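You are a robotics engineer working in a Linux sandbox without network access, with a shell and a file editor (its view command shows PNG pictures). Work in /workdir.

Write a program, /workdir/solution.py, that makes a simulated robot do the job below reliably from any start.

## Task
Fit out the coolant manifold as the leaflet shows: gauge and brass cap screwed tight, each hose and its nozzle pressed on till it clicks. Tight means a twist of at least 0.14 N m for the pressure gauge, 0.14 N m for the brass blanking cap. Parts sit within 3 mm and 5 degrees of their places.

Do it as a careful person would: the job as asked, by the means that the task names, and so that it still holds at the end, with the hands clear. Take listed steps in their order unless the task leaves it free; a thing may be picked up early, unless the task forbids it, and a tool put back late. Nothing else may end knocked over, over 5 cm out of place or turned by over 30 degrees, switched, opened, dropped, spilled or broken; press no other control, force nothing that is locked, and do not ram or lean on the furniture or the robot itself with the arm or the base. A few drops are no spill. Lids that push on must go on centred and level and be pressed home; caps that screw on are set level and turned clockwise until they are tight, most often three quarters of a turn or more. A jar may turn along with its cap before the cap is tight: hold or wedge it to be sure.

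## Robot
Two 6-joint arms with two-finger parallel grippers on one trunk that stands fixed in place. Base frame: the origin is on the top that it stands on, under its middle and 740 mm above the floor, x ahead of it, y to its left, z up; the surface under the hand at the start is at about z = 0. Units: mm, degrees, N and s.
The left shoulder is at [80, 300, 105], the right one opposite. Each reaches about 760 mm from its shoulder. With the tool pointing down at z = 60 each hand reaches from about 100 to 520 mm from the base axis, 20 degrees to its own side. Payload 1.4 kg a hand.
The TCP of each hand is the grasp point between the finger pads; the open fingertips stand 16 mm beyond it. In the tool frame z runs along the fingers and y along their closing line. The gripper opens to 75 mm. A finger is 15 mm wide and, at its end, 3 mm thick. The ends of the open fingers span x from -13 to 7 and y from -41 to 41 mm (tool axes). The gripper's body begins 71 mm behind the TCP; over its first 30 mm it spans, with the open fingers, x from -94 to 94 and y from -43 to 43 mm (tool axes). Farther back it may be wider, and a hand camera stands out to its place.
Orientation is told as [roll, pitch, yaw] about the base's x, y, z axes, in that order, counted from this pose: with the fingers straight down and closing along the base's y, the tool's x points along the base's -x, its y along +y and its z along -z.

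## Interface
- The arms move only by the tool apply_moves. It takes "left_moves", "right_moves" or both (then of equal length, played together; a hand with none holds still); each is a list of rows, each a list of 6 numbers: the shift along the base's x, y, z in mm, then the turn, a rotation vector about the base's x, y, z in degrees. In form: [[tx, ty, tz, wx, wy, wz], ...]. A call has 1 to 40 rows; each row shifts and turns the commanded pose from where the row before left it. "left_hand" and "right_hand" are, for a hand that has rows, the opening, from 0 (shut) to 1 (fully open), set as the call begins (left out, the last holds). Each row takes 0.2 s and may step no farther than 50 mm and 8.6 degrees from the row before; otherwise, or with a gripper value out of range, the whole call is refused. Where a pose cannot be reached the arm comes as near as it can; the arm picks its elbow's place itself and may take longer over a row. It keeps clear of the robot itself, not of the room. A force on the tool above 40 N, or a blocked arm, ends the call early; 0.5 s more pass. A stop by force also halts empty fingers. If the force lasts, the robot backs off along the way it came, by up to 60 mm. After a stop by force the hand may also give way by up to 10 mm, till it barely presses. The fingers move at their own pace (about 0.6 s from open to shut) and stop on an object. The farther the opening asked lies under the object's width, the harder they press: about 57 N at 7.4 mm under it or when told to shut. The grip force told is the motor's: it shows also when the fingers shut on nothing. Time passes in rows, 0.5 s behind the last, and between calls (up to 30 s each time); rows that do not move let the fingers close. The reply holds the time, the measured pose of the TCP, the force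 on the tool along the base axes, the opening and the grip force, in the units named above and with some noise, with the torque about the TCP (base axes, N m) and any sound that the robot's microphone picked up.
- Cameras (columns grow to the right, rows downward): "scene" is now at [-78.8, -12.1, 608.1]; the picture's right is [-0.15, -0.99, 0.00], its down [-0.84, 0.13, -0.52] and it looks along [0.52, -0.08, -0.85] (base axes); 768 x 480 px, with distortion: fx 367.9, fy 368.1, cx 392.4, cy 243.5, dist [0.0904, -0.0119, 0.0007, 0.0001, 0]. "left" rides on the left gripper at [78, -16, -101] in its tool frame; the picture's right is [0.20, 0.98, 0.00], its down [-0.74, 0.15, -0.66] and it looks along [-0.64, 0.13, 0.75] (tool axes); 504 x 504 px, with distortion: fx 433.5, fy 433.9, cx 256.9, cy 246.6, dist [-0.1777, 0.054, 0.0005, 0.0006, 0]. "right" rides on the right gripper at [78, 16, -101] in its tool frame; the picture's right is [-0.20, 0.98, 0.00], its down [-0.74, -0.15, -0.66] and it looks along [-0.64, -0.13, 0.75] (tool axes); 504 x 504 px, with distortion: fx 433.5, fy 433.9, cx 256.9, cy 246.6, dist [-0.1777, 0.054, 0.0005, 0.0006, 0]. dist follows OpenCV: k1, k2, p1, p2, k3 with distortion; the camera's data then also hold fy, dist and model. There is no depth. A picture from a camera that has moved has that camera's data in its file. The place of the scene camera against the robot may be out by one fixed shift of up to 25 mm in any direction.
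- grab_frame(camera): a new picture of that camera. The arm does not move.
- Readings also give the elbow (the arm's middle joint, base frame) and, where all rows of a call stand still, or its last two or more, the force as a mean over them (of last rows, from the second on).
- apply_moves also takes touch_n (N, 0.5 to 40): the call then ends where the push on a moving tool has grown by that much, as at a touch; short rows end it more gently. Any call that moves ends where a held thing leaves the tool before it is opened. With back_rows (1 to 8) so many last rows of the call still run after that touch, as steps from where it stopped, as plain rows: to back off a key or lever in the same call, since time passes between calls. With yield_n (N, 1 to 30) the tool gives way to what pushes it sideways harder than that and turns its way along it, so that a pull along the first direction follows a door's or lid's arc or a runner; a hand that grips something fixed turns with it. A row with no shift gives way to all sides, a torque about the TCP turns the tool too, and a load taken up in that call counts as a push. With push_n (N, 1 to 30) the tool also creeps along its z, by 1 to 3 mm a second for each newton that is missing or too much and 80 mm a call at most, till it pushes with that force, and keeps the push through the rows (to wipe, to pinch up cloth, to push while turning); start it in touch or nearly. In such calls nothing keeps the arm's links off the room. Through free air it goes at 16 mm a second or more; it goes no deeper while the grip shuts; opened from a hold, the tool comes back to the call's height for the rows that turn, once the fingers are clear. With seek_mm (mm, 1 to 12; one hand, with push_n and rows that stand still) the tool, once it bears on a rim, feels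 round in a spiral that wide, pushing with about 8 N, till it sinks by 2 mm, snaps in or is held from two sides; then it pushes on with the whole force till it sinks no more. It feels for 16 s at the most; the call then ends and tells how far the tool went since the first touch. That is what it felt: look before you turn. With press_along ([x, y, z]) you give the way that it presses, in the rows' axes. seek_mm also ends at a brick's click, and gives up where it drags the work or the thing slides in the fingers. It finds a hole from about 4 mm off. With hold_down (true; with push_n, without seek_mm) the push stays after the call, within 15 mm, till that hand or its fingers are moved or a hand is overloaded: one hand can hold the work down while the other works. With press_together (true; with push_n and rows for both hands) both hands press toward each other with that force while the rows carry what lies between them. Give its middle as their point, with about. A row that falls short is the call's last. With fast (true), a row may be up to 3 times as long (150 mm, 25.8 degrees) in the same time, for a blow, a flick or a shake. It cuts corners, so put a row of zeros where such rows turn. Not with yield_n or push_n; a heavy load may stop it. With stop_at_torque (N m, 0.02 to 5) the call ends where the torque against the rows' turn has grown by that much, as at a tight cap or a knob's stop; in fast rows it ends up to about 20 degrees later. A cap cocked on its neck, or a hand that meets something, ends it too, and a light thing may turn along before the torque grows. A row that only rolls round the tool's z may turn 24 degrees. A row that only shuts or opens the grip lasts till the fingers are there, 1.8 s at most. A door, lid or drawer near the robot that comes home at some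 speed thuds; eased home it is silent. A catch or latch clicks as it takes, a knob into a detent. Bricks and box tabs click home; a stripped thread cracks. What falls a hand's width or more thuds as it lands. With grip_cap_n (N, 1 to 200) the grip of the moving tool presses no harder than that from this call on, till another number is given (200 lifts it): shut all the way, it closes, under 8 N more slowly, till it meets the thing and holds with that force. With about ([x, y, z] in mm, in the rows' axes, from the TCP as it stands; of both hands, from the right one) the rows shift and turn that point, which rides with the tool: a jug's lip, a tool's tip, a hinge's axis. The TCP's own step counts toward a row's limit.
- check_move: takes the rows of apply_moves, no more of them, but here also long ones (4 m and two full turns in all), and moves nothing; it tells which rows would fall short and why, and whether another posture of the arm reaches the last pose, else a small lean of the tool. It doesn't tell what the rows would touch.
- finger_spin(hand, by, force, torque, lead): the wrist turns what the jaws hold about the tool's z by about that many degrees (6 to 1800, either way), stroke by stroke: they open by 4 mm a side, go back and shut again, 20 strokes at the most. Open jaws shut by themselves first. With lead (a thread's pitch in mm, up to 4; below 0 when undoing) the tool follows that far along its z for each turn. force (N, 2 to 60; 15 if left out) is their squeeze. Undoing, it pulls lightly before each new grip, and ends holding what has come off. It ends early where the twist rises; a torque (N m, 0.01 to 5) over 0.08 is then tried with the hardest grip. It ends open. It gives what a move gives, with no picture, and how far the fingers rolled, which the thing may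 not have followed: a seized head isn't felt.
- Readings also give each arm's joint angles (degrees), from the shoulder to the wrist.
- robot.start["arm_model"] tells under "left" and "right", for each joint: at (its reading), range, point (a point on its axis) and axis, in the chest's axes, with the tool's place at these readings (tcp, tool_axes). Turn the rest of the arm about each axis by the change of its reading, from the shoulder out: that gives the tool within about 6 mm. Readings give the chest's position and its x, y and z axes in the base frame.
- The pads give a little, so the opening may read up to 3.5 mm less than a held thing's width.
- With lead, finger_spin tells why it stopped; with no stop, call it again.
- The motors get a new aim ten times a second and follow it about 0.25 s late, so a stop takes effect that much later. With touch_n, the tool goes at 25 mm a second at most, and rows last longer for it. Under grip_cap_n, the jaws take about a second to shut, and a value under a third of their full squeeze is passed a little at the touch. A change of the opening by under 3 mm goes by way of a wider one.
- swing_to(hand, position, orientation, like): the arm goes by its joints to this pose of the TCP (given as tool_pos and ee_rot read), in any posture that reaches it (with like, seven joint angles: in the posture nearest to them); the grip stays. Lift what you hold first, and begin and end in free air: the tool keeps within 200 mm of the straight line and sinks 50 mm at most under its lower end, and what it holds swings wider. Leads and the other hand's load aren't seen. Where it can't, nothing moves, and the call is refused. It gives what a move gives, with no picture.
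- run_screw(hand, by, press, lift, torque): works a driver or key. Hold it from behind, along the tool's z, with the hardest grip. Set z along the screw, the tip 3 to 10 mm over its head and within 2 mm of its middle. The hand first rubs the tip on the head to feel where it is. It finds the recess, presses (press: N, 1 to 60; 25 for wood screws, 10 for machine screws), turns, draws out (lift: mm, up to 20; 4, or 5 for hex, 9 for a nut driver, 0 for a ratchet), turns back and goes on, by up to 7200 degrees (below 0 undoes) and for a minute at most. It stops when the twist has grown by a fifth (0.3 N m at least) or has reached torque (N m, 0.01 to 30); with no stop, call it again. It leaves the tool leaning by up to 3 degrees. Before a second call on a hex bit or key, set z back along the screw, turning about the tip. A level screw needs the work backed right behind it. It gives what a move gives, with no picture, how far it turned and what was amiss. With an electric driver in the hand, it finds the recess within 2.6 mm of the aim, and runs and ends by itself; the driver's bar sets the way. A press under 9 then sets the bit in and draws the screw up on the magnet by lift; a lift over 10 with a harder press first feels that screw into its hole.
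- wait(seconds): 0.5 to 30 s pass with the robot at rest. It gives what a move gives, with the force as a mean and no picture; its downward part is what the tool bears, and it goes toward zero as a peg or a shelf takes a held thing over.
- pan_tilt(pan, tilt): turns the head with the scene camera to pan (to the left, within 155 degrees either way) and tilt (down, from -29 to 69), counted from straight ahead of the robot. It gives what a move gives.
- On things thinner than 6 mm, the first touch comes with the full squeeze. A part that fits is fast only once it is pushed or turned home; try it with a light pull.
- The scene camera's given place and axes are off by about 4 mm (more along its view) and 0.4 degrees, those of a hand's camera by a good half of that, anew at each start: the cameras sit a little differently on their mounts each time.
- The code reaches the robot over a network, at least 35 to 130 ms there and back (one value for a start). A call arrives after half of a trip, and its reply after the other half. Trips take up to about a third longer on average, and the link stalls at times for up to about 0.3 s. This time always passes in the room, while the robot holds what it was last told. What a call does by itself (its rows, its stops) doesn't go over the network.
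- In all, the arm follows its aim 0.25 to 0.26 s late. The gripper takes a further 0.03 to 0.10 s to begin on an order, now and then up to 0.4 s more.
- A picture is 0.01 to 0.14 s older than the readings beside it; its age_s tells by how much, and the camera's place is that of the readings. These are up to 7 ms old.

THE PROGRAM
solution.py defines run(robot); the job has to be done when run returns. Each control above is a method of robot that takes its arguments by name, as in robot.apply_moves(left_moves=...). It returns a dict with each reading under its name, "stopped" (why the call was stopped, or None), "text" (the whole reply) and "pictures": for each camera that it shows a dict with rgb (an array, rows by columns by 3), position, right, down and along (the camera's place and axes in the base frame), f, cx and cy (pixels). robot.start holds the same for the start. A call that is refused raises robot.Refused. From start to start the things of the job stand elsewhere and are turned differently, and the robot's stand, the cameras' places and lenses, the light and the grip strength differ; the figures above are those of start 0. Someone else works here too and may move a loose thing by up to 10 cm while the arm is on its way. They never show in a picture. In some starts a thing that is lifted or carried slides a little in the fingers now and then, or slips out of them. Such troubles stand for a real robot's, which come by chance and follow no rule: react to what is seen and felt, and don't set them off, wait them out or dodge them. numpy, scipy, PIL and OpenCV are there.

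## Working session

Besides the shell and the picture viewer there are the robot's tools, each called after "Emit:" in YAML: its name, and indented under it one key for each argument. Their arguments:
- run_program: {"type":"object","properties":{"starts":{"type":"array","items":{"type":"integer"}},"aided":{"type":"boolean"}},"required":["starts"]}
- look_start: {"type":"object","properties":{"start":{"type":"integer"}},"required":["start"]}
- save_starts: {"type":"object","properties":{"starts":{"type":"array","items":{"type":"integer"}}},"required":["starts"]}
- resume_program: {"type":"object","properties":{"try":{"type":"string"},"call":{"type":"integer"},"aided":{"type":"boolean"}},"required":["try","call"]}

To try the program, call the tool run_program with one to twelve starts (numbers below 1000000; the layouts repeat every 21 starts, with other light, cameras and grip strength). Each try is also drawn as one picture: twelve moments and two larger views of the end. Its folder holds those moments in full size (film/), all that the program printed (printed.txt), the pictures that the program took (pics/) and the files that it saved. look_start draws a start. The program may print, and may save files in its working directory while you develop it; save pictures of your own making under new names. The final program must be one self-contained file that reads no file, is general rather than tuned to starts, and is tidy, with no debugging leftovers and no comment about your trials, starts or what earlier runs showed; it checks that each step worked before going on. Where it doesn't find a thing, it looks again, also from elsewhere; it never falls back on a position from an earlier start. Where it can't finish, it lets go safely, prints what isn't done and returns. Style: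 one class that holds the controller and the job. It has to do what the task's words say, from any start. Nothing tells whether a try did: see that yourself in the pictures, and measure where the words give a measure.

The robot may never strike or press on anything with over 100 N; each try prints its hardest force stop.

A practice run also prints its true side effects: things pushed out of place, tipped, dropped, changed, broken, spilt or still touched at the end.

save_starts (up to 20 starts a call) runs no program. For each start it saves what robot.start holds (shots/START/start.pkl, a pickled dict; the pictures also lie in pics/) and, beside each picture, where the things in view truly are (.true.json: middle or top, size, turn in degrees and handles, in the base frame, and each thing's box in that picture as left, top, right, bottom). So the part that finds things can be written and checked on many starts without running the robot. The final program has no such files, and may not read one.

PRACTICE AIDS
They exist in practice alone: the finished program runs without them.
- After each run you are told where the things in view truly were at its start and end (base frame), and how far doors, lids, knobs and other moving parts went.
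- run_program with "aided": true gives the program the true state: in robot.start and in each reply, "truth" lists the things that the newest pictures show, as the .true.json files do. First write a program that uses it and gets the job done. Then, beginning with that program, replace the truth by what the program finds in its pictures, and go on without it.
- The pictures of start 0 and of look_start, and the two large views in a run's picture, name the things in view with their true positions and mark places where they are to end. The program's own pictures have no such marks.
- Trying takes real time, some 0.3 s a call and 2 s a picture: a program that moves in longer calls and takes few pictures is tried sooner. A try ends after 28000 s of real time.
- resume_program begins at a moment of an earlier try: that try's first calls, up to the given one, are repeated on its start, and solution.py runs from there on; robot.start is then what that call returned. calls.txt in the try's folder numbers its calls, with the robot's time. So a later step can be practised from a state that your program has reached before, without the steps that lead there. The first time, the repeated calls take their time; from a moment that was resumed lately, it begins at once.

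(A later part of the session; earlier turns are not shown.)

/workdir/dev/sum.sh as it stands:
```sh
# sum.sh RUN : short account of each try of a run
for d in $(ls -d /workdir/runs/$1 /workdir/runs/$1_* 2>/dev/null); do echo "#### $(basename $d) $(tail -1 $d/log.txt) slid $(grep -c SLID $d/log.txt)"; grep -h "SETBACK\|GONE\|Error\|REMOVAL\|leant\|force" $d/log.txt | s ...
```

Emit:
run_program:
  starts: [42,44,45,48,50,51,53,57]
  aided: true

```text
start 42: the program ran to its end; ended at 3080 s after 1472 calls; force stops 0; side effects: none; picture: runs/035_start42/film.png
truly, at the start (base frame, mm): pressure gauge middle [188.0, -225.0, 17.0], turned 12.0 degrees; brass blanking cap middle [420.0, -483.0, 8.0], turned -177.0 degrees; long coolant hose middle [432.0, 16.0, 63.0], turned -67.0 degrees; medium coolant hose middle [383.0, -5.0, 49.0], turned -67.0 degrees; short coolant hose middle [399.0, -161.0, 25.0], turned 22.0 degrees; needle nozzle middle [420.0, -353.0, 20.0], turned 165.0 degrees; shower nozzle middle [306.0, -199.0, 16.0], turned 20.0 degrees; wide nozzle middle [198.0, -289.0, 14.0], turned 86.0 degrees; yellow collet middle [419.0, 182.0, 23.0], turned -90.0 degrees; blue collet middle [363.0, 182.0, 23.0], turned -90.0 degrees; blue collet middle [307.0, 182.0, 23.0], turned -90.0 degrees; knurled collet nut middle [255.0, 289.0, 11.0], turned -90.0 degrees; nozzle peg board middle [340.0, -425.0, 9.0], turned -90.0 degrees; ball stylus middle [419.0, 128.0, 47.0], turned -90.0 degrees; spot drill middle [363.0, 128.0, 43.0], turned -90.0 degrees; collet block middle [335.0, 155.0, 9.0], turned -90.0 degrees
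truly, at the end (base frame, mm): pressure gauge middle [184.0, 2.0, 20.0], turned -25.0 degrees; brass blanking cap middle [340.0, -320.0, 42.0], turned 153.0 degrees; long coolant hose middle [340.0, -220.0, 89.0], turned -96.0 degrees; medium coolant hose middle [375.0, -99.0, 9.0], turned -158.0 degrees; short coolant hose middle [340.0, -262.0, 61.0], turned 99.0 degrees; needle nozzle middle [340.0, -220.0, 154.0], turned 117.0 degrees; shower nozzle middle [160.0, -121.0, 16.0], turned 43.0 degrees; wide nozzle middle [340.0, -262.0, 92.0], turned -13.0 degrees; blue collet middle [307.0, 182.0, 23.0], turned -90.0 degrees; blue collet middle [363.0, 182.0, 23.0], turned -90.0 degrees; spot drill middle [363.0, 128.0, 43.0], turned -90.0 degrees; edge finder middle [251.0, 128.0, 45.0], turned -90.0 degrees; knurled collet nut middle [255.0, 289.0, 11.0], turned -90.0 degrees; engraving point middle [307.0, 128.0, 42.0], turned -90.0 degrees; yellow collet middle [251.0, 182.0, 23.0], turned -90.0 degrees; yellow collet middle [419.0, 182.0, 23.0], turned -90.0 degrees
Setback in fit: the move was stopped: chaos
Setback in fit: it is not to be found
Setback in fit: it is not to be found
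Setback in fit: it is not to be found
Setback in fit: the move was stopped: chaos
Setback in fit: it is not to be found
Setback in fit: it is not where it was
Setback in fit: it is not where it was
Setback in fit: the move was stopped: chaos
Setback in fit: the move was stopped: chaos
Setback in fit: it is not where it was
Setback in fit: no hand can get at it
Setback in fit: no hand can get at it
Setback in fit: no hand can get at it
Setback in fit: no hand can get at it
Setback in fit: no hand can get at it
Setback in fit: no hand can get at it
Setback in fit: no hand can get at it
Not done: pressure gauge not fitted, medium hose not fitted, shower nozzle not fitted

start 44: the program ran to its end; ended at 1703 s after 988 calls; force stops 0; side effects: none; picture: runs/035_start44/film.png
truly, at the start (base frame, mm): pressure gauge middle [436.0, -100.0, 17.0], turned -51.0 degrees; brass blanking cap middle [414.0, -241.0, 8.0], turned -37.0 degrees; long coolant hose middle [289.0, -25.0, 63.0], turned -61.0 degrees; medium coolant hose middle [241.0, -51.0, 49.0], turned -61.0 degrees; short coolant hose middle [245.0, -188.0, 25.0], turned 161.0 degrees; shower nozzle middle [227.0, -267.0, 16.0], turned -132.0 degrees; yellow collet middle [419.0, 182.0, 23.0], turned -90.0 degrees; blue collet middle [363.0, 182.0, 23.0], turned -90.0 degrees; blue collet middle [307.0, 182.0, 23.0], turned -90.0 degrees; knurled collet nut middle [255.0, 289.0, 11.0], turned -90.0 degrees; nozzle peg board middle [340.0, -425.0, 9.0], turned -90.0 degrees; ball stylus middle [419.0, 128.0, 47.0], turned -90.0 degrees; spot drill middle [363.0, 128.0, 43.0], turned -90.0 degrees; knurled collet nut middle [255.0, 363.0, 11.0], turned -90.0 degrees; collet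 block middle [335.0, 155.0, 9.0], turned -90.0 degrees; engraving point middle [307.0, 128.0, 42.0], turned -90.0 degrees
truly, at the end (base frame, mm): pressure gauge middle [340.0, -120.0, 51.0], turned -45.0 degrees; brass blanking cap middle [340.0, -320.0, 42.0], turned 114.0 degrees; long coolant hose middle [340.0, -220.0, 89.0], turned 26.0 degrees; medium coolant hose middle [340.0, -178.0, 75.0], turned -176.0 degrees; short coolant hose middle [340.0, -262.0, 61.0], turned 142.0 degrees; needle nozzle middle [340.0, -220.0, 154.0], turned 90.0 degrees; shower nozzle middle [340.0, -178.0, 122.0], turned -152.0 degrees; wide nozzle middle [340.0, -262.0, 92.0], turned -175.0 degrees; blue collet middle [363.0, 182.0, 23.0], turned -90.0 degrees; blue collet middle [307.0, 182.0, 23.0], turned -90.0 degrees; spot drill middle [363.0, 128.0, 43.0], turned -90.0 degrees; knurled collet nut middle [255.0, 289.0, 11.0], turned -90.0 degrees; edge finder middle [251.0, 128.0, 45.0], turned -90.0 degrees; yellow collet middle [419.0, 182.0, 23.0], turned -90.0 degrees; engraving point middle [307.0, 128.0, 42.0], turned -90.0 degrees; yellow collet middle [251.0, 182.0, 23.0], turned -90.0 degrees
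Setback in fit: the move was stopped: chaos
Setback in fit: the move was stopped: chaos
Setback in fit: it lies otherwise than it seemed
Setback in fit: the move was stopped: chaos
Setback in fit: the move was stopped: chaos
Setback in fit: the hand does not get to its place
The manifold is fitted out.

start 45: the program ran to its end; ended at 2471 s after 1236 calls; force stops 1, the hardest at 40 N; side effects: none; picture: runs/035_start45/film.png
truly, at the start (base frame, mm): pressure gauge middle [239.0, -349.0, 17.0], turned -4.0 degrees; brass blanking cap middle [235.0, -186.0, 8.0], turned -88.0 degrees; long coolant hose middle [421.0, -51.0, 63.0], turned -101.0 degrees; medium coolant hose middle [368.0, -41.0, 49.0], turned -101.0 degrees; short coolant hose middle [178.0, -135.0, 25.0], turned -49.0 degrees; needle nozzle middle [272.0, -267.0, 20.0], turned 138.0 degrees; shower nozzle middle [443.0, -166.0, 16.0], turned -111.0 degrees; wide nozzle middle [455.0, -257.0, 14.0], turned 166.0 degrees; yellow collet middle [419.0, 182.0, 23.0], turned -90.0 degrees; blue collet middle [363.0, 182.0, 23.0], turned -90.0 degrees; blue collet middle [307.0, 182.0, 23.0], turned -90.0 degrees; knurled collet nut middle [255.0, 289.0, 11.0], turned -90.0 degrees; nozzle peg board middle [340.0, -425.0, 9.0], turned -90.0 degrees; ball stylus middle [419.0, 128.0, 47.0], turned -90.0 degrees; spot drill middle [363.0, 128.0, 43.0], turned -90.0 degrees; collet block middle [335.0, 155.0, 9.0], turned -90.0 degrees
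truly, at the end (base frame, mm): pressure gauge middle [511.0, 7.0, 17.0], turned -6.0 degrees; brass blanking cap middle [340.0, -320.0, 42.0], turned -168.0 degrees; long coolant hose middle [340.0, -220.0, 89.0], turned -101.0 degrees; medium coolant hose middle [340.0, -178.0, 75.0], turned -146.0 degrees; short coolant hose middle [340.0, -262.0, 61.0], turned -80.0 degrees; needle nozzle middle [340.0, -221.0, 154.0], turned -8.0 degrees; shower nozzle middle [340.0, -178.0, 122.0], turned -111.0 degrees; wide nozzle middle [340.0, -262.0, 93.0], turned 138.0 degrees; blue collet middle [363.0, 182.0, 23.0], turned -90.0 degrees; blue collet middle [307.0, 182.0, 23.0], turned -90.0 degrees; spot drill middle [363.0, 128.0, 43.0], turned -90.0 degrees; yellow collet middle [419.0, 182.0, 23.0], turned -90.0 degrees; knurled collet nut middle [255.0, 289.0, 11.0], turned -90.0 degrees; ball stylus middle [419.0, 128.0, 47.0], turned -90.0 degrees; edge finder middle [251.0, 128.0, 45.0], turned -90.0 degrees; engraving point middle [307.0, 128.0, 42.0], turned -90.0 degrees
Setback in fit: the move was stopped: chaos
Setback in fit: it is not to be found
Setback in fit: it is not to be found
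Setback in fit: it is not to be found
Setback in fetch: the move was stopped: chaos
Setback in fit: the move was stopped: chaos
Setback in fit: the move was stopped: chaos
Not done: pressure gauge not fitted

start 48: the program ran to its end; ended at 1050 s after 666 calls; force stops 0; side effects: none; picture: runs/035_start48/film.png
truly, at the start (base frame, mm): pressure gauge middle [445.0, -71.0, 17.0], turned -3.0 degrees; long coolant hose middle [305.0, -44.0, 63.0], turned -73.0 degrees; medium coolant hose middle [254.0, -60.0, 49.0], turned -73.0 degrees; short coolant hose middle [247.0, -154.0, 25.0], turned 8.0 degrees; shower nozzle middle [232.0, -255.0, 16.0], turned -50.0 degrees; wide nozzle middle [279.0, -343.0, 14.0], turned -128.0 degrees; yellow collet middle [419.0, 182.0, 23.0], turned -90.0 degrees; blue collet middle [363.0, 182.0, 23.0], turned -90.0 degrees; blue collet middle [307.0, 182.0, 23.0], turned -90.0 degrees; knurled collet nut middle [255.0, 289.0, 11.0], turned -90.0 degrees; nozzle peg board middle [340.0, -425.0, 9.0], turned -90.0 degrees; ball stylus middle [419.0, 128.0, 47.0], turned -90.0 degrees; spot drill middle [363.0, 128.0, 43.0], turned -90.0 degrees; knurled collet nut middle [255.0, 363.0, 11.0], turned -90.0 degrees; collet block middle [335.0, 155.0, 9.0], turned -90.0 degrees; yellow collet middle [251.0, 182.0, 23.0], turned -90.0 degrees
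truly, at the end (base frame, mm): pressure gauge middle [340.0, -120.0, 51.0], turned -64.0 degrees; brass blanking cap middle [340.0, -320.0, 42.0], turned 167.0 degrees; long coolant hose middle [340.0, -220.0, 89.0], turned -73.0 degrees; medium coolant hose middle [340.0, -178.0, 75.0], turned 40.0 degrees; short coolant hose middle [340.0, -262.0, 61.0], turned 89.0 degrees; needle nozzle middle [340.0, -220.0, 154.0], turned 29.0 degrees; shower nozzle middle [340.0, -178.0, 122.0], turned -69.0 degrees; wide nozzle middle [340.0, -262.0, 92.0], turned -98.0 degrees; blue collet middle [307.0, 182.0, 23.0], turned -90.0 degrees; blue collet middle [363.0, 182.0, 23.0], turned -90.0 degrees; spot drill middle [363.0, 128.0, 43.0], turned -90.0 degrees; edge finder middle [251.0, 128.0, 45.0], turned -90.0 degrees; knurled collet nut middle [255.0, 289.0, 11.0], turned -90.0 degrees; engraving point middle [307.0, 128.0, 42.0], turned -90.0 degrees; yellow collet middle [251.0, 182.0, 23.0], turned -90.0 degrees; yellow collet middle [419.0, 182.0, 23.0], turned -90.0 degrees
Setback in fit: the move was stopped: chaos
Setback in fit: the move was stopped: chaos
Setback in fit: the move was stopped: chaos
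Setback in fit: the move was stopped: chaos
The manifold is fitted out.

start 50: the program ran to its end; ended at 1412 s after 939 calls; force stops 0; side effects: none; picture: runs/035_start50/film.png
truly, at the start (base frame, mm): pressure gauge middle [426.0, -109.0, 17.0], turned -109.0 degrees; brass blanking cap middle [240.0, -246.0, 8.0], turned 65.0 degrees; long coolant hose middle [532.0, 121.0, 63.0], turned -76.0 degrees; medium coolant hose middle [480.0, 108.0, 49.0], turned -76.0 degrees; short coolant hose middle [210.0, -75.0, 25.0], turned 147.0 degrees; needle nozzle middle [412.0, -167.0, 20.0], turned 18.0 degrees; shower nozzle middle [224.0, -149.0, 16.0], turned -69.0 degrees; wide nozzle middle [288.0, -205.0, 14.0], turned -86.0 degrees; yellow collet middle [419.0, 282.0, 23.0], turned -90.0 degrees; blue collet middle [363.0, 282.0, 23.0], turned -90.0 degrees; ball stylus middle [419.0, 228.0, 47.0], turned -90.0 degrees; spot drill middle [363.0, 228.0, 43.0], turned -90.0 degrees; blue collet middle [307.0, 282.0, 23.0], turned -90.0 degrees; collet block middle [335.0, 255.0, 9.0], turned -90.0 degrees; nozzle peg board middle [340.0, -325.0, 9.0], turned -90.0 degrees; engraving point middle [307.0, 228.0, 42.0], turned -90.0 degrees
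truly, at the end (base frame, mm): pressure gauge middle [340.0, -20.0, 51.0], turned 140.0 degrees; brass blanking cap middle [340.0, -220.0, 42.0], turned 154.0 degrees; long coolant hose middle [340.0, -120.0, 89.0], turned -72.0 degrees; medium coolant hose middle [340.0, -78.0, 75.0], turned 4.0 degrees; short coolant hose middle [340.0, -162.0, 61.0], turned 136.0 degrees; needle nozzle middle [340.0, -120.0, 154.0], turned -52.0 degrees; shower nozzle middle [340.0, -78.0, 122.0], turned 30.0 degrees; wide nozzle middle [340.0, -162.0, 92.0], turned 22.0 degrees; spot drill middle [363.0, 228.0, 43.0], turned -90.0 degrees; edge finder middle [251.0, 228.0, 45.0], turned -90.0 degrees; engraving point middle [307.0, 228.0, 42.0], turned -90.0 degrees; ball stylus middle [419.0, 228.0, 47.0], turned -90.0 degrees; blue collet middle [363.0, 282.0, 23.0], turned -90.0 degrees; blue collet middle [307.0, 282.0, 23.0], turned -90.0 degrees; yellow collet middle [419.0, 282.0, 23.0], turned -90.0 degrees; yellow collet middle [251.0, 282.0, 23.0], turned -90.0 degrees
Setback in fit: the move was stopped: chaos
Setback in fit: the move was stopped: chaos
Setback in fit: the move was stopped: chaos
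Setback in fit: the move was stopped: chaos
The manifold is fitted out.

start 51: the program ran to its end; ended at 1602 s after 956 calls; force stops 1, the hardest at 42 N; side effects: none; picture: runs/035_start51/film.png
truly, at the start (base frame, mm): pressure gauge middle [231.0, -99.0, 17.0], turned -81.0 degrees; brass blanking cap middle [166.0, -169.0, 8.0], turned 58.0 degrees; long coolant hose middle [493.0, 56.0, 63.0], turned -105.0 degrees; medium coolant hose middle [441.0, 70.0, 49.0], turned -105.0 degrees; short coolant hose middle [106.0, -85.0, 25.0], turned -33.0 degrees; needle nozzle middle [254.0, -308.0, 20.0], turned 128.0 degrees; shower nozzle middle [433.0, -176.0, 16.0], turned 88.0 degrees; wide nozzle middle [273.0, -258.0, 14.0], turned 42.0 degrees; yellow collet middle [419.0, 232.0, 23.0], turned -90.0 degrees; blue collet middle [363.0, 232.0, 23.0], turned -90.0 degrees; blue collet middle [307.0, 232.0, 23.0], turned -90.0 degrees; ball stylus middle [419.0, 178.0, 47.0], turned -90.0 degrees; spot drill middle [363.0, 178.0, 43.0], turned -90.0 degrees; collet block middle [335.0, 205.0, 9.0], turned -90.0 degrees; nozzle peg board middle [340.0, -375.0, 9.0], turned -90.0 degrees; engraving point middle [307.0, 178.0, 42.0], turned -90.0 degrees
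truly, at the end (base frame, mm): pressure gauge middle [340.0, -70.0, 51.0], turned -11.0 degrees; brass blanking cap middle [340.0, -270.0, 42.0], turned -2.0 degrees; long coolant hose middle [340.0, -170.0, 89.0], turned 93.0 degrees; medium coolant hose middle [340.0, -128.0, 75.0], turned -174.0 degrees; short coolant hose middle [340.0, -212.0, 61.0], turned -12.0 degrees; needle nozzle middle [340.0, -170.0, 154.0], turned -123.0 degrees; shower nozzle middle [340.0, -128.0, 122.0], turned 127.0 degrees; wide nozzle middle [505.0, -301.0, 8.0], turned -103.0 degrees; nozzle peg board middle [339.0, -374.0, 9.0], turned -90.0 degrees; coolant manifold leaflet middle [619.0, -214.0, 133.0], turned -89.0 degrees; spot drill middle [363.0, 178.0, 43.0], turned -90.0 degrees; edge finder middle [251.0, 178.0, 45.0], turned -90.0 degrees; engraving point middle [307.0, 178.0, 42.0], turned -90.0 degrees; blue collet middle [307.0, 232.0, 23.0], turned -90.0 degrees; blue collet middle [363.0, 232.0, 23.0], turned -90.0 degrees; ball stylus middle [419.0, 178.0, 47.0], turned -90.0 degrees
Setback in fit: the move was stopped: chaos
Setback in fit: the move was stopped: chaos
Setback in fit: the hand does not get to its place
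Setback in fit: no free way
Setback in fit: it did not stay on
Setback in fit: no free way
Setback in fit: it does not click
Setback in fit: it does not click
Setback in fit: no hand can get at it
Setback in fit: no hand can get at it
Setback in fit: no hand can get at it
Setback in fit: no hand can get at it
Setback in fit: no hand can get at it
Setback in fit: no hand can get at it
Setback in fit: no hand can get at it
Setback in fit: no hand can get at it
Not done: wide nozzle not fitted

start 53: the program ran to its end; ended at 3102 s after 1688 calls; force stops 1, the hardest at 44 N; side effects: none; picture: runs/035_start53/film.png
truly, at the start (base frame, mm): pressure gauge middle [214.0, 326.0, 17.0], turned -147.0 degrees; brass blanking cap middle [205.0, 155.0, 8.0], turned -7.0 degrees; long coolant hose middle [525.0, 251.0, 63.0], turned -149.0 degrees; medium coolant hose middle [497.0, 297.0, 49.0], turned -149.0 degrees; short coolant hose middle [407.0, 164.0, 25.0], turned -82.0 degrees; needle nozzle middle [344.0, 142.0, 20.0], turned -92.0 degrees; shower nozzle middle [345.0, 64.0, 16.0], turned 120.0 degrees; wide nozzle middle [135.0, -72.0, 14.0], turned 79.0 degrees; hose peg board middle [482.0, 320.0, 9.0], turned -149.0 degrees; engraving point middle [520.0, 439.0, 42.0], turned -135.0 degrees; edge finder middle [480.0, 479.0, 45.0], turned -135.0 degrees; ball stylus middle [599.0, 360.0, 47.0], turned -135.0 degrees; collet block middle [559.0, 438.0, 9.0], turned -135.0 degrees; yellow collet middle [518.0, 517.0, 23.0], turned -135.0 degrees; yellow collet middle [637.0, 398.0, 23.0], turned -135.0 degrees; coolant manifold leaflet middle [510.0, 10.0, 133.0], turned -136.0 degrees
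truly, at the end (base frame, mm): pressure gauge middle [264.0, 250.0, 17.0], turned -147.0 degrees; brass blanking cap middle [226.0, 99.0, 42.0], turned 76.0 degrees; long coolant hose middle [297.0, 170.0, 89.0], turned -5.0 degrees; medium coolant hose middle [327.0, 199.0, 75.0], turned 80.0 degrees; short coolant hose middle [267.0, 140.0, 61.0], turned 2.0 degrees; needle nozzle middle [297.0, 170.0, 154.0], turned 68.0 degrees; shower nozzle middle [327.0, 199.0, 122.0], turned 71.0 degrees; wide nozzle middle [267.0, 140.0, 92.0], turned 82.0 degrees
Setback in fit: the move was stopped: chaos
Setback in fit: it is not to be found
Setback in fit: it is not to be found
Setback in fit: it is not to be found
Setback in fit: the move was stopped: chaos
Setback in fit: the move was stopped: chaos
Setback in fit: the move was stopped: chaos
Setback in fit: no hand can get at it
Setback in fit: no hand can get at it
Setback in fit: no hand can get at it
Setback in fit: no hand can get at it
Setback in fit: it is not where it was
Not done: pressure gauge not fitted

start 57: the program ran to its end; ended at 2585 s after 1421 calls; force stops 0; side effects: none; picture: runs/035_start57/film.png
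truly, at the start (base frame, mm): pressure gauge middle [426.0, -250.0, 17.0], turned -97.0 degrees; brass blanking cap middle [253.0, -231.0, 8.0], turned 29.0 degrees; long coolant hose middle [529.0, -11.0, 63.0], turned -94.0 degrees; medium coolant hose middle [475.0, -7.0, 49.0], turned -94.0 degrees; short coolant hose middle [58.0, -117.0, 25.0], turned 95.0 degrees; needle nozzle middle [270.0, -186.0, 20.0], turned -134.0 degrees; shower nozzle middle [258.0, -311.0, 16.0], turned -46.0 degrees; wide nozzle middle [183.0, -239.0, 14.0], turned -67.0 degrees; yellow collet middle [419.0, 182.0, 23.0], turned -90.0 degrees; blue collet middle [363.0, 182.0, 23.0], turned -90.0 degrees; blue collet middle [307.0, 182.0, 23.0], turned -90.0 degrees; knurled collet nut middle [255.0, 289.0, 11.0], turned -90.0 degrees; nozzle peg board middle [340.0, -425.0, 9.0], turned -90.0 degrees; ball stylus middle [419.0, 128.0, 47.0], turned -90.0 degrees; spot drill middle [363.0, 128.0, 43.0], turned -90.0 degrees; collet block middle [335.0, 155.0, 9.0], turned -90.0 degrees
truly, at the end (base frame, mm): pressure gauge middle [274.0, -70.0, 17.0], turned -49.0 degrees; brass blanking cap middle [340.0, -320.0, 42.0], turned 40.0 degrees; long coolant hose middle [340.0, -220.0, 89.0], turned 12.0 degrees; medium coolant hose middle [340.0, -178.0, 75.0], turned -135.0 degrees; short coolant hose middle [340.0, -262.0, 61.0], turned 26.0 degrees; needle nozzle middle [340.0, -220.0, 154.0], turned 112.0 degrees; shower nozzle middle [340.0, -178.0, 122.0], turned 44.0 degrees; wide nozzle middle [340.0, -262.0, 92.0], turned 52.0 degrees; coolant manifold leaflet middle [588.0, -287.0, 133.0], turned -92.0 degrees; blue collet middle [363.0, 182.0, 23.0], turned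 -90.0 degrees; blue collet middle [307.0, 182.0, 23.0], turned -90.0 degrees; spot drill middle [363.0, 128.0, 43.0], turned -90.0 degrees; yellow collet middle [419.0, 182.0, 23.0], turned -90.0 degrees; knurled collet nut middle [255.0, 289.0, 11.0], turned -90.0 degrees; edge finder middle [251.0, 128.0, 45.0], turned -90.0 degrees; engraving point middle [307.0, 128.0, 42.0], turned -90.0 degrees
Setback in fit: the move was stopped: chaos
Setback in fit: it is not to be found
Setback in fit: it is not where it was
Setback in fit: it is not to be found
Setback in fit: it is not to be found
Setback in fit: the move was stopped: chaos
Setback in fit: the move was stopped: chaos
Setback in fit: the move was stopped: chaos
Setback in fit: the hand does not get to its place
Not done: pressure gauge not fitted
```

```bash
cd /workdir; for s in 42 45 53 57; do echo "#### $s $(tail -1 runs/035_start$s/log.txt)"; grep -E "CHAOS|SETBACK|TRULY|STOPPED|REMOVAL|SET DOWN" runs/035_start$s/log.txt | sed "s/('true', //; s/SETBACK Setback//; s/\.0,/,/g" | grep -v chaos | cut -c1-140 | uniq -c | grep -A1 -E "CHAOS|\('|STOPPED" | grep -v "^--" | head -24; done
```

```text
#### 42 real time 3865 cpu 1295 MB 438
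      1 CHAOS pressure gauge row 18 of 21 foot [-7.3 97.5 75.2] tilt 1
      1 TRULY pressure gauge [268, -117, 17.0], 180, 97.0)
      1 ('it is not to be found')
      1 TRULY pressure gauge [268, -117, 17.0], 180, 97.0)
      1 ('it is not to be found')
      1 TRULY pressure gauge [268, -117, 17.0], 180, 97.0)
      1 ('it is not to be found')
      1 TRULY brass blanking cap [420, -483, 8.0], 0, -177.0)
      1 CHAOS long hose row 16 of 21 foot [35.7 41.7 95.2] tilt 4
      1 TRULY long hose [373, -178, 53.0], 0, -126.0)
      1 ('it is not to be found')
      1 TRULY long hose [373, -178, 53.0], 0, -126.0)
      1 ('it is not where it was')
      1 TRULY long hose [373, -178, 53.0], 0, -126.0)
      1 ('it is not where it was')
      1 TRULY long hose [373, -178, 53.0], 0, -126.0)
      1 CHAOS medium hose row 3 of 12 foot [ 10.3 171.5  68.4] tilt 2
      1 TRULY medium hose [375, -99, 9.0], 90, -158.0)
      1 CHAOS short hose row 11 of 18 foot [-54.  212.8  74.7] tilt 9
      1 TRULY medium hose [375, -99, 9.0], 90, -158.0)
      1 ('it is not where it was')
      1 TRULY medium hose [375, -99, 9.0], 90, -158.0)
      1 ('no hand can get at it')
      1 TRULY medium hose [375, -99, 9.0], 90, -158.0)
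#### 45 real time 3300 cpu 881 MB 420
      1 CHAOS pressure gauge row 13 of 19 foot [ 19.2  63.3 109.4] tilt 10
      1 TRULY pressure gauge [511, 7, 17.0], 180, -6.0)
      1 ('it is not to be found')
      1 TRULY pressure gauge [511, 7, 17.0], 180, -6.0)
      1 ('it is not to be found')
      1 TRULY pressure gauge [511, 7, 17.0], 180, -6.0)
      1 ('it is not to be found')
      1 TRULY brass blanking cap [255, -102, 8.0], 0, -87.0)
      1 CHAOS wide nozzle row 9 of 20 foot [   6.5 -157.    89.9] tilt 1
      1 TRULY wide nozzle [305, -373, 8.0], 98, 140.0)
      1 CHAOS medium hose row 2 of 14 foot [  4.1 161.1  60.7] tilt 3
      1 TRULY medium hose [343, -58, 49.0], 0, -107.0)
      1 CHAOS needle nozzle row 2 of 26 foot [-79.2 -47.9  59.4] tilt 4
      1 TRULY needle nozzle [219, -284, 7.0], 104, 110.0)
      1 STOPPED stopped in row 15 (right hand): the force on the tool passed its limit at 40 N (the readings are from after the stop); the commanded
      1 STOPPED stopped in row 15 (right hand): it sank and bears again, or is held from two sides; the commanded pose is now the measured one
#### 53 real time 3766 cpu 988 MB 423
      1 CHAOS pressure gauge row 0 of 12 foot [-170.9   52.7   40.6] tilt 1
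      1 TRULY pressure gauge [264, 250, 17.0], 180, -147.0)
      1 ('it is not to be found')
      1 TRULY pressure gauge [264, 250, 17.0], 180, -147.0)
      1 ('it is not to be found')
      1 TRULY pressure gauge [264, 250, 17.0], 180, -147.0)
      1 ('it is not to be found')
      1 TRULY brass blanking cap [205, 155, 8.0], 0, -7.0)
      1 CHAOS brass blanking cap row 26 of 47 foot [-116.1  -65.2   52.9] tilt 12
      1 TRULY brass blanking cap [156, 218, 8.0], 0, 96.0)
      1 CHAOS long hose row 4 of 15 foot [ 81.  146.8  71.4] tilt 1
      1 TRULY long hose [411, 180, 9.0], 90, -38.0)
      1 STOPPED stopped in row 15 (left hand): it sank and bears again, or is held from two sides; the commanded pose is now the measured one
      1 STOPPED stopped in row 6 (left hand): the force on the tool passed its limit at 44 N (the readings are from after the stop); the commanded p
      1 TRULY medium hose [497, 297, 49.0], 0, -149.0)
      1 CHAOS short hose row 10 of 20 foot [-58.1 179.8  70.1] tilt 97
      1 TRULY short hose [407, 332, 9.0], 90, -105.0)
      1 ('no hand can get at it')
      1 TRULY short hose [281, 457, 9.0], 90, -55.0)
      1 ('no hand can get at it')
      1 TRULY short hose [333, 473, 9.0], 90, -55.0)
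      1 ('no hand can get at it')
      1 TRULY short hose [337, 460, 9.0], 90, -55.0)
      1 ('no hand can get at it')
#### 57 real time 3331 cpu 817 MB 423
      1 CHAOS pressure gauge row 15 of 18 foot [-124.   108.9   46.4] tilt 1
      1 TRULY pressure gauge [274, -70, 17.0], 180, -49.0)
      1 ('it is not to be found')
      1 TRULY pressure gauge [274, -70, 17.0], 180, -49.0)
      1 ('it is not where it was')
      1 TRULY pressure gauge [274, -70, 17.0], 180, -49.0)
      1 ('it is not to be found')
      1 TRULY pressure gauge [274, -70, 17.0], 180, -49.0)
      1 ('it is not to be found')
      1 TRULY brass blanking cap [253, -231, 8.0], 0, 29.0)
      1 CHAOS brass blanking cap row 0 of 10 foot [-85.9 -12.9  39.1] tilt 1
      1 TRULY brass blanking cap [254, -232, 8.0], 0, 30.0)
      1 CHAOS long hose row 7 of 22 foot [134.6 191.2 145.3] tilt 12
      1 TRULY long hose [391, -55, 9.0], 90, -80.0)
      1 CHAOS needle nozzle row 8 of 18 foot [-72.8  46.3 176.6] tilt 6
      1 TRULY needle nozzle [321, -75, 7.0], 104, -28.0)
      1 ('the hand does not get to its place')
      1 SET DOWN NEED~90(-145,81|1.5)
```

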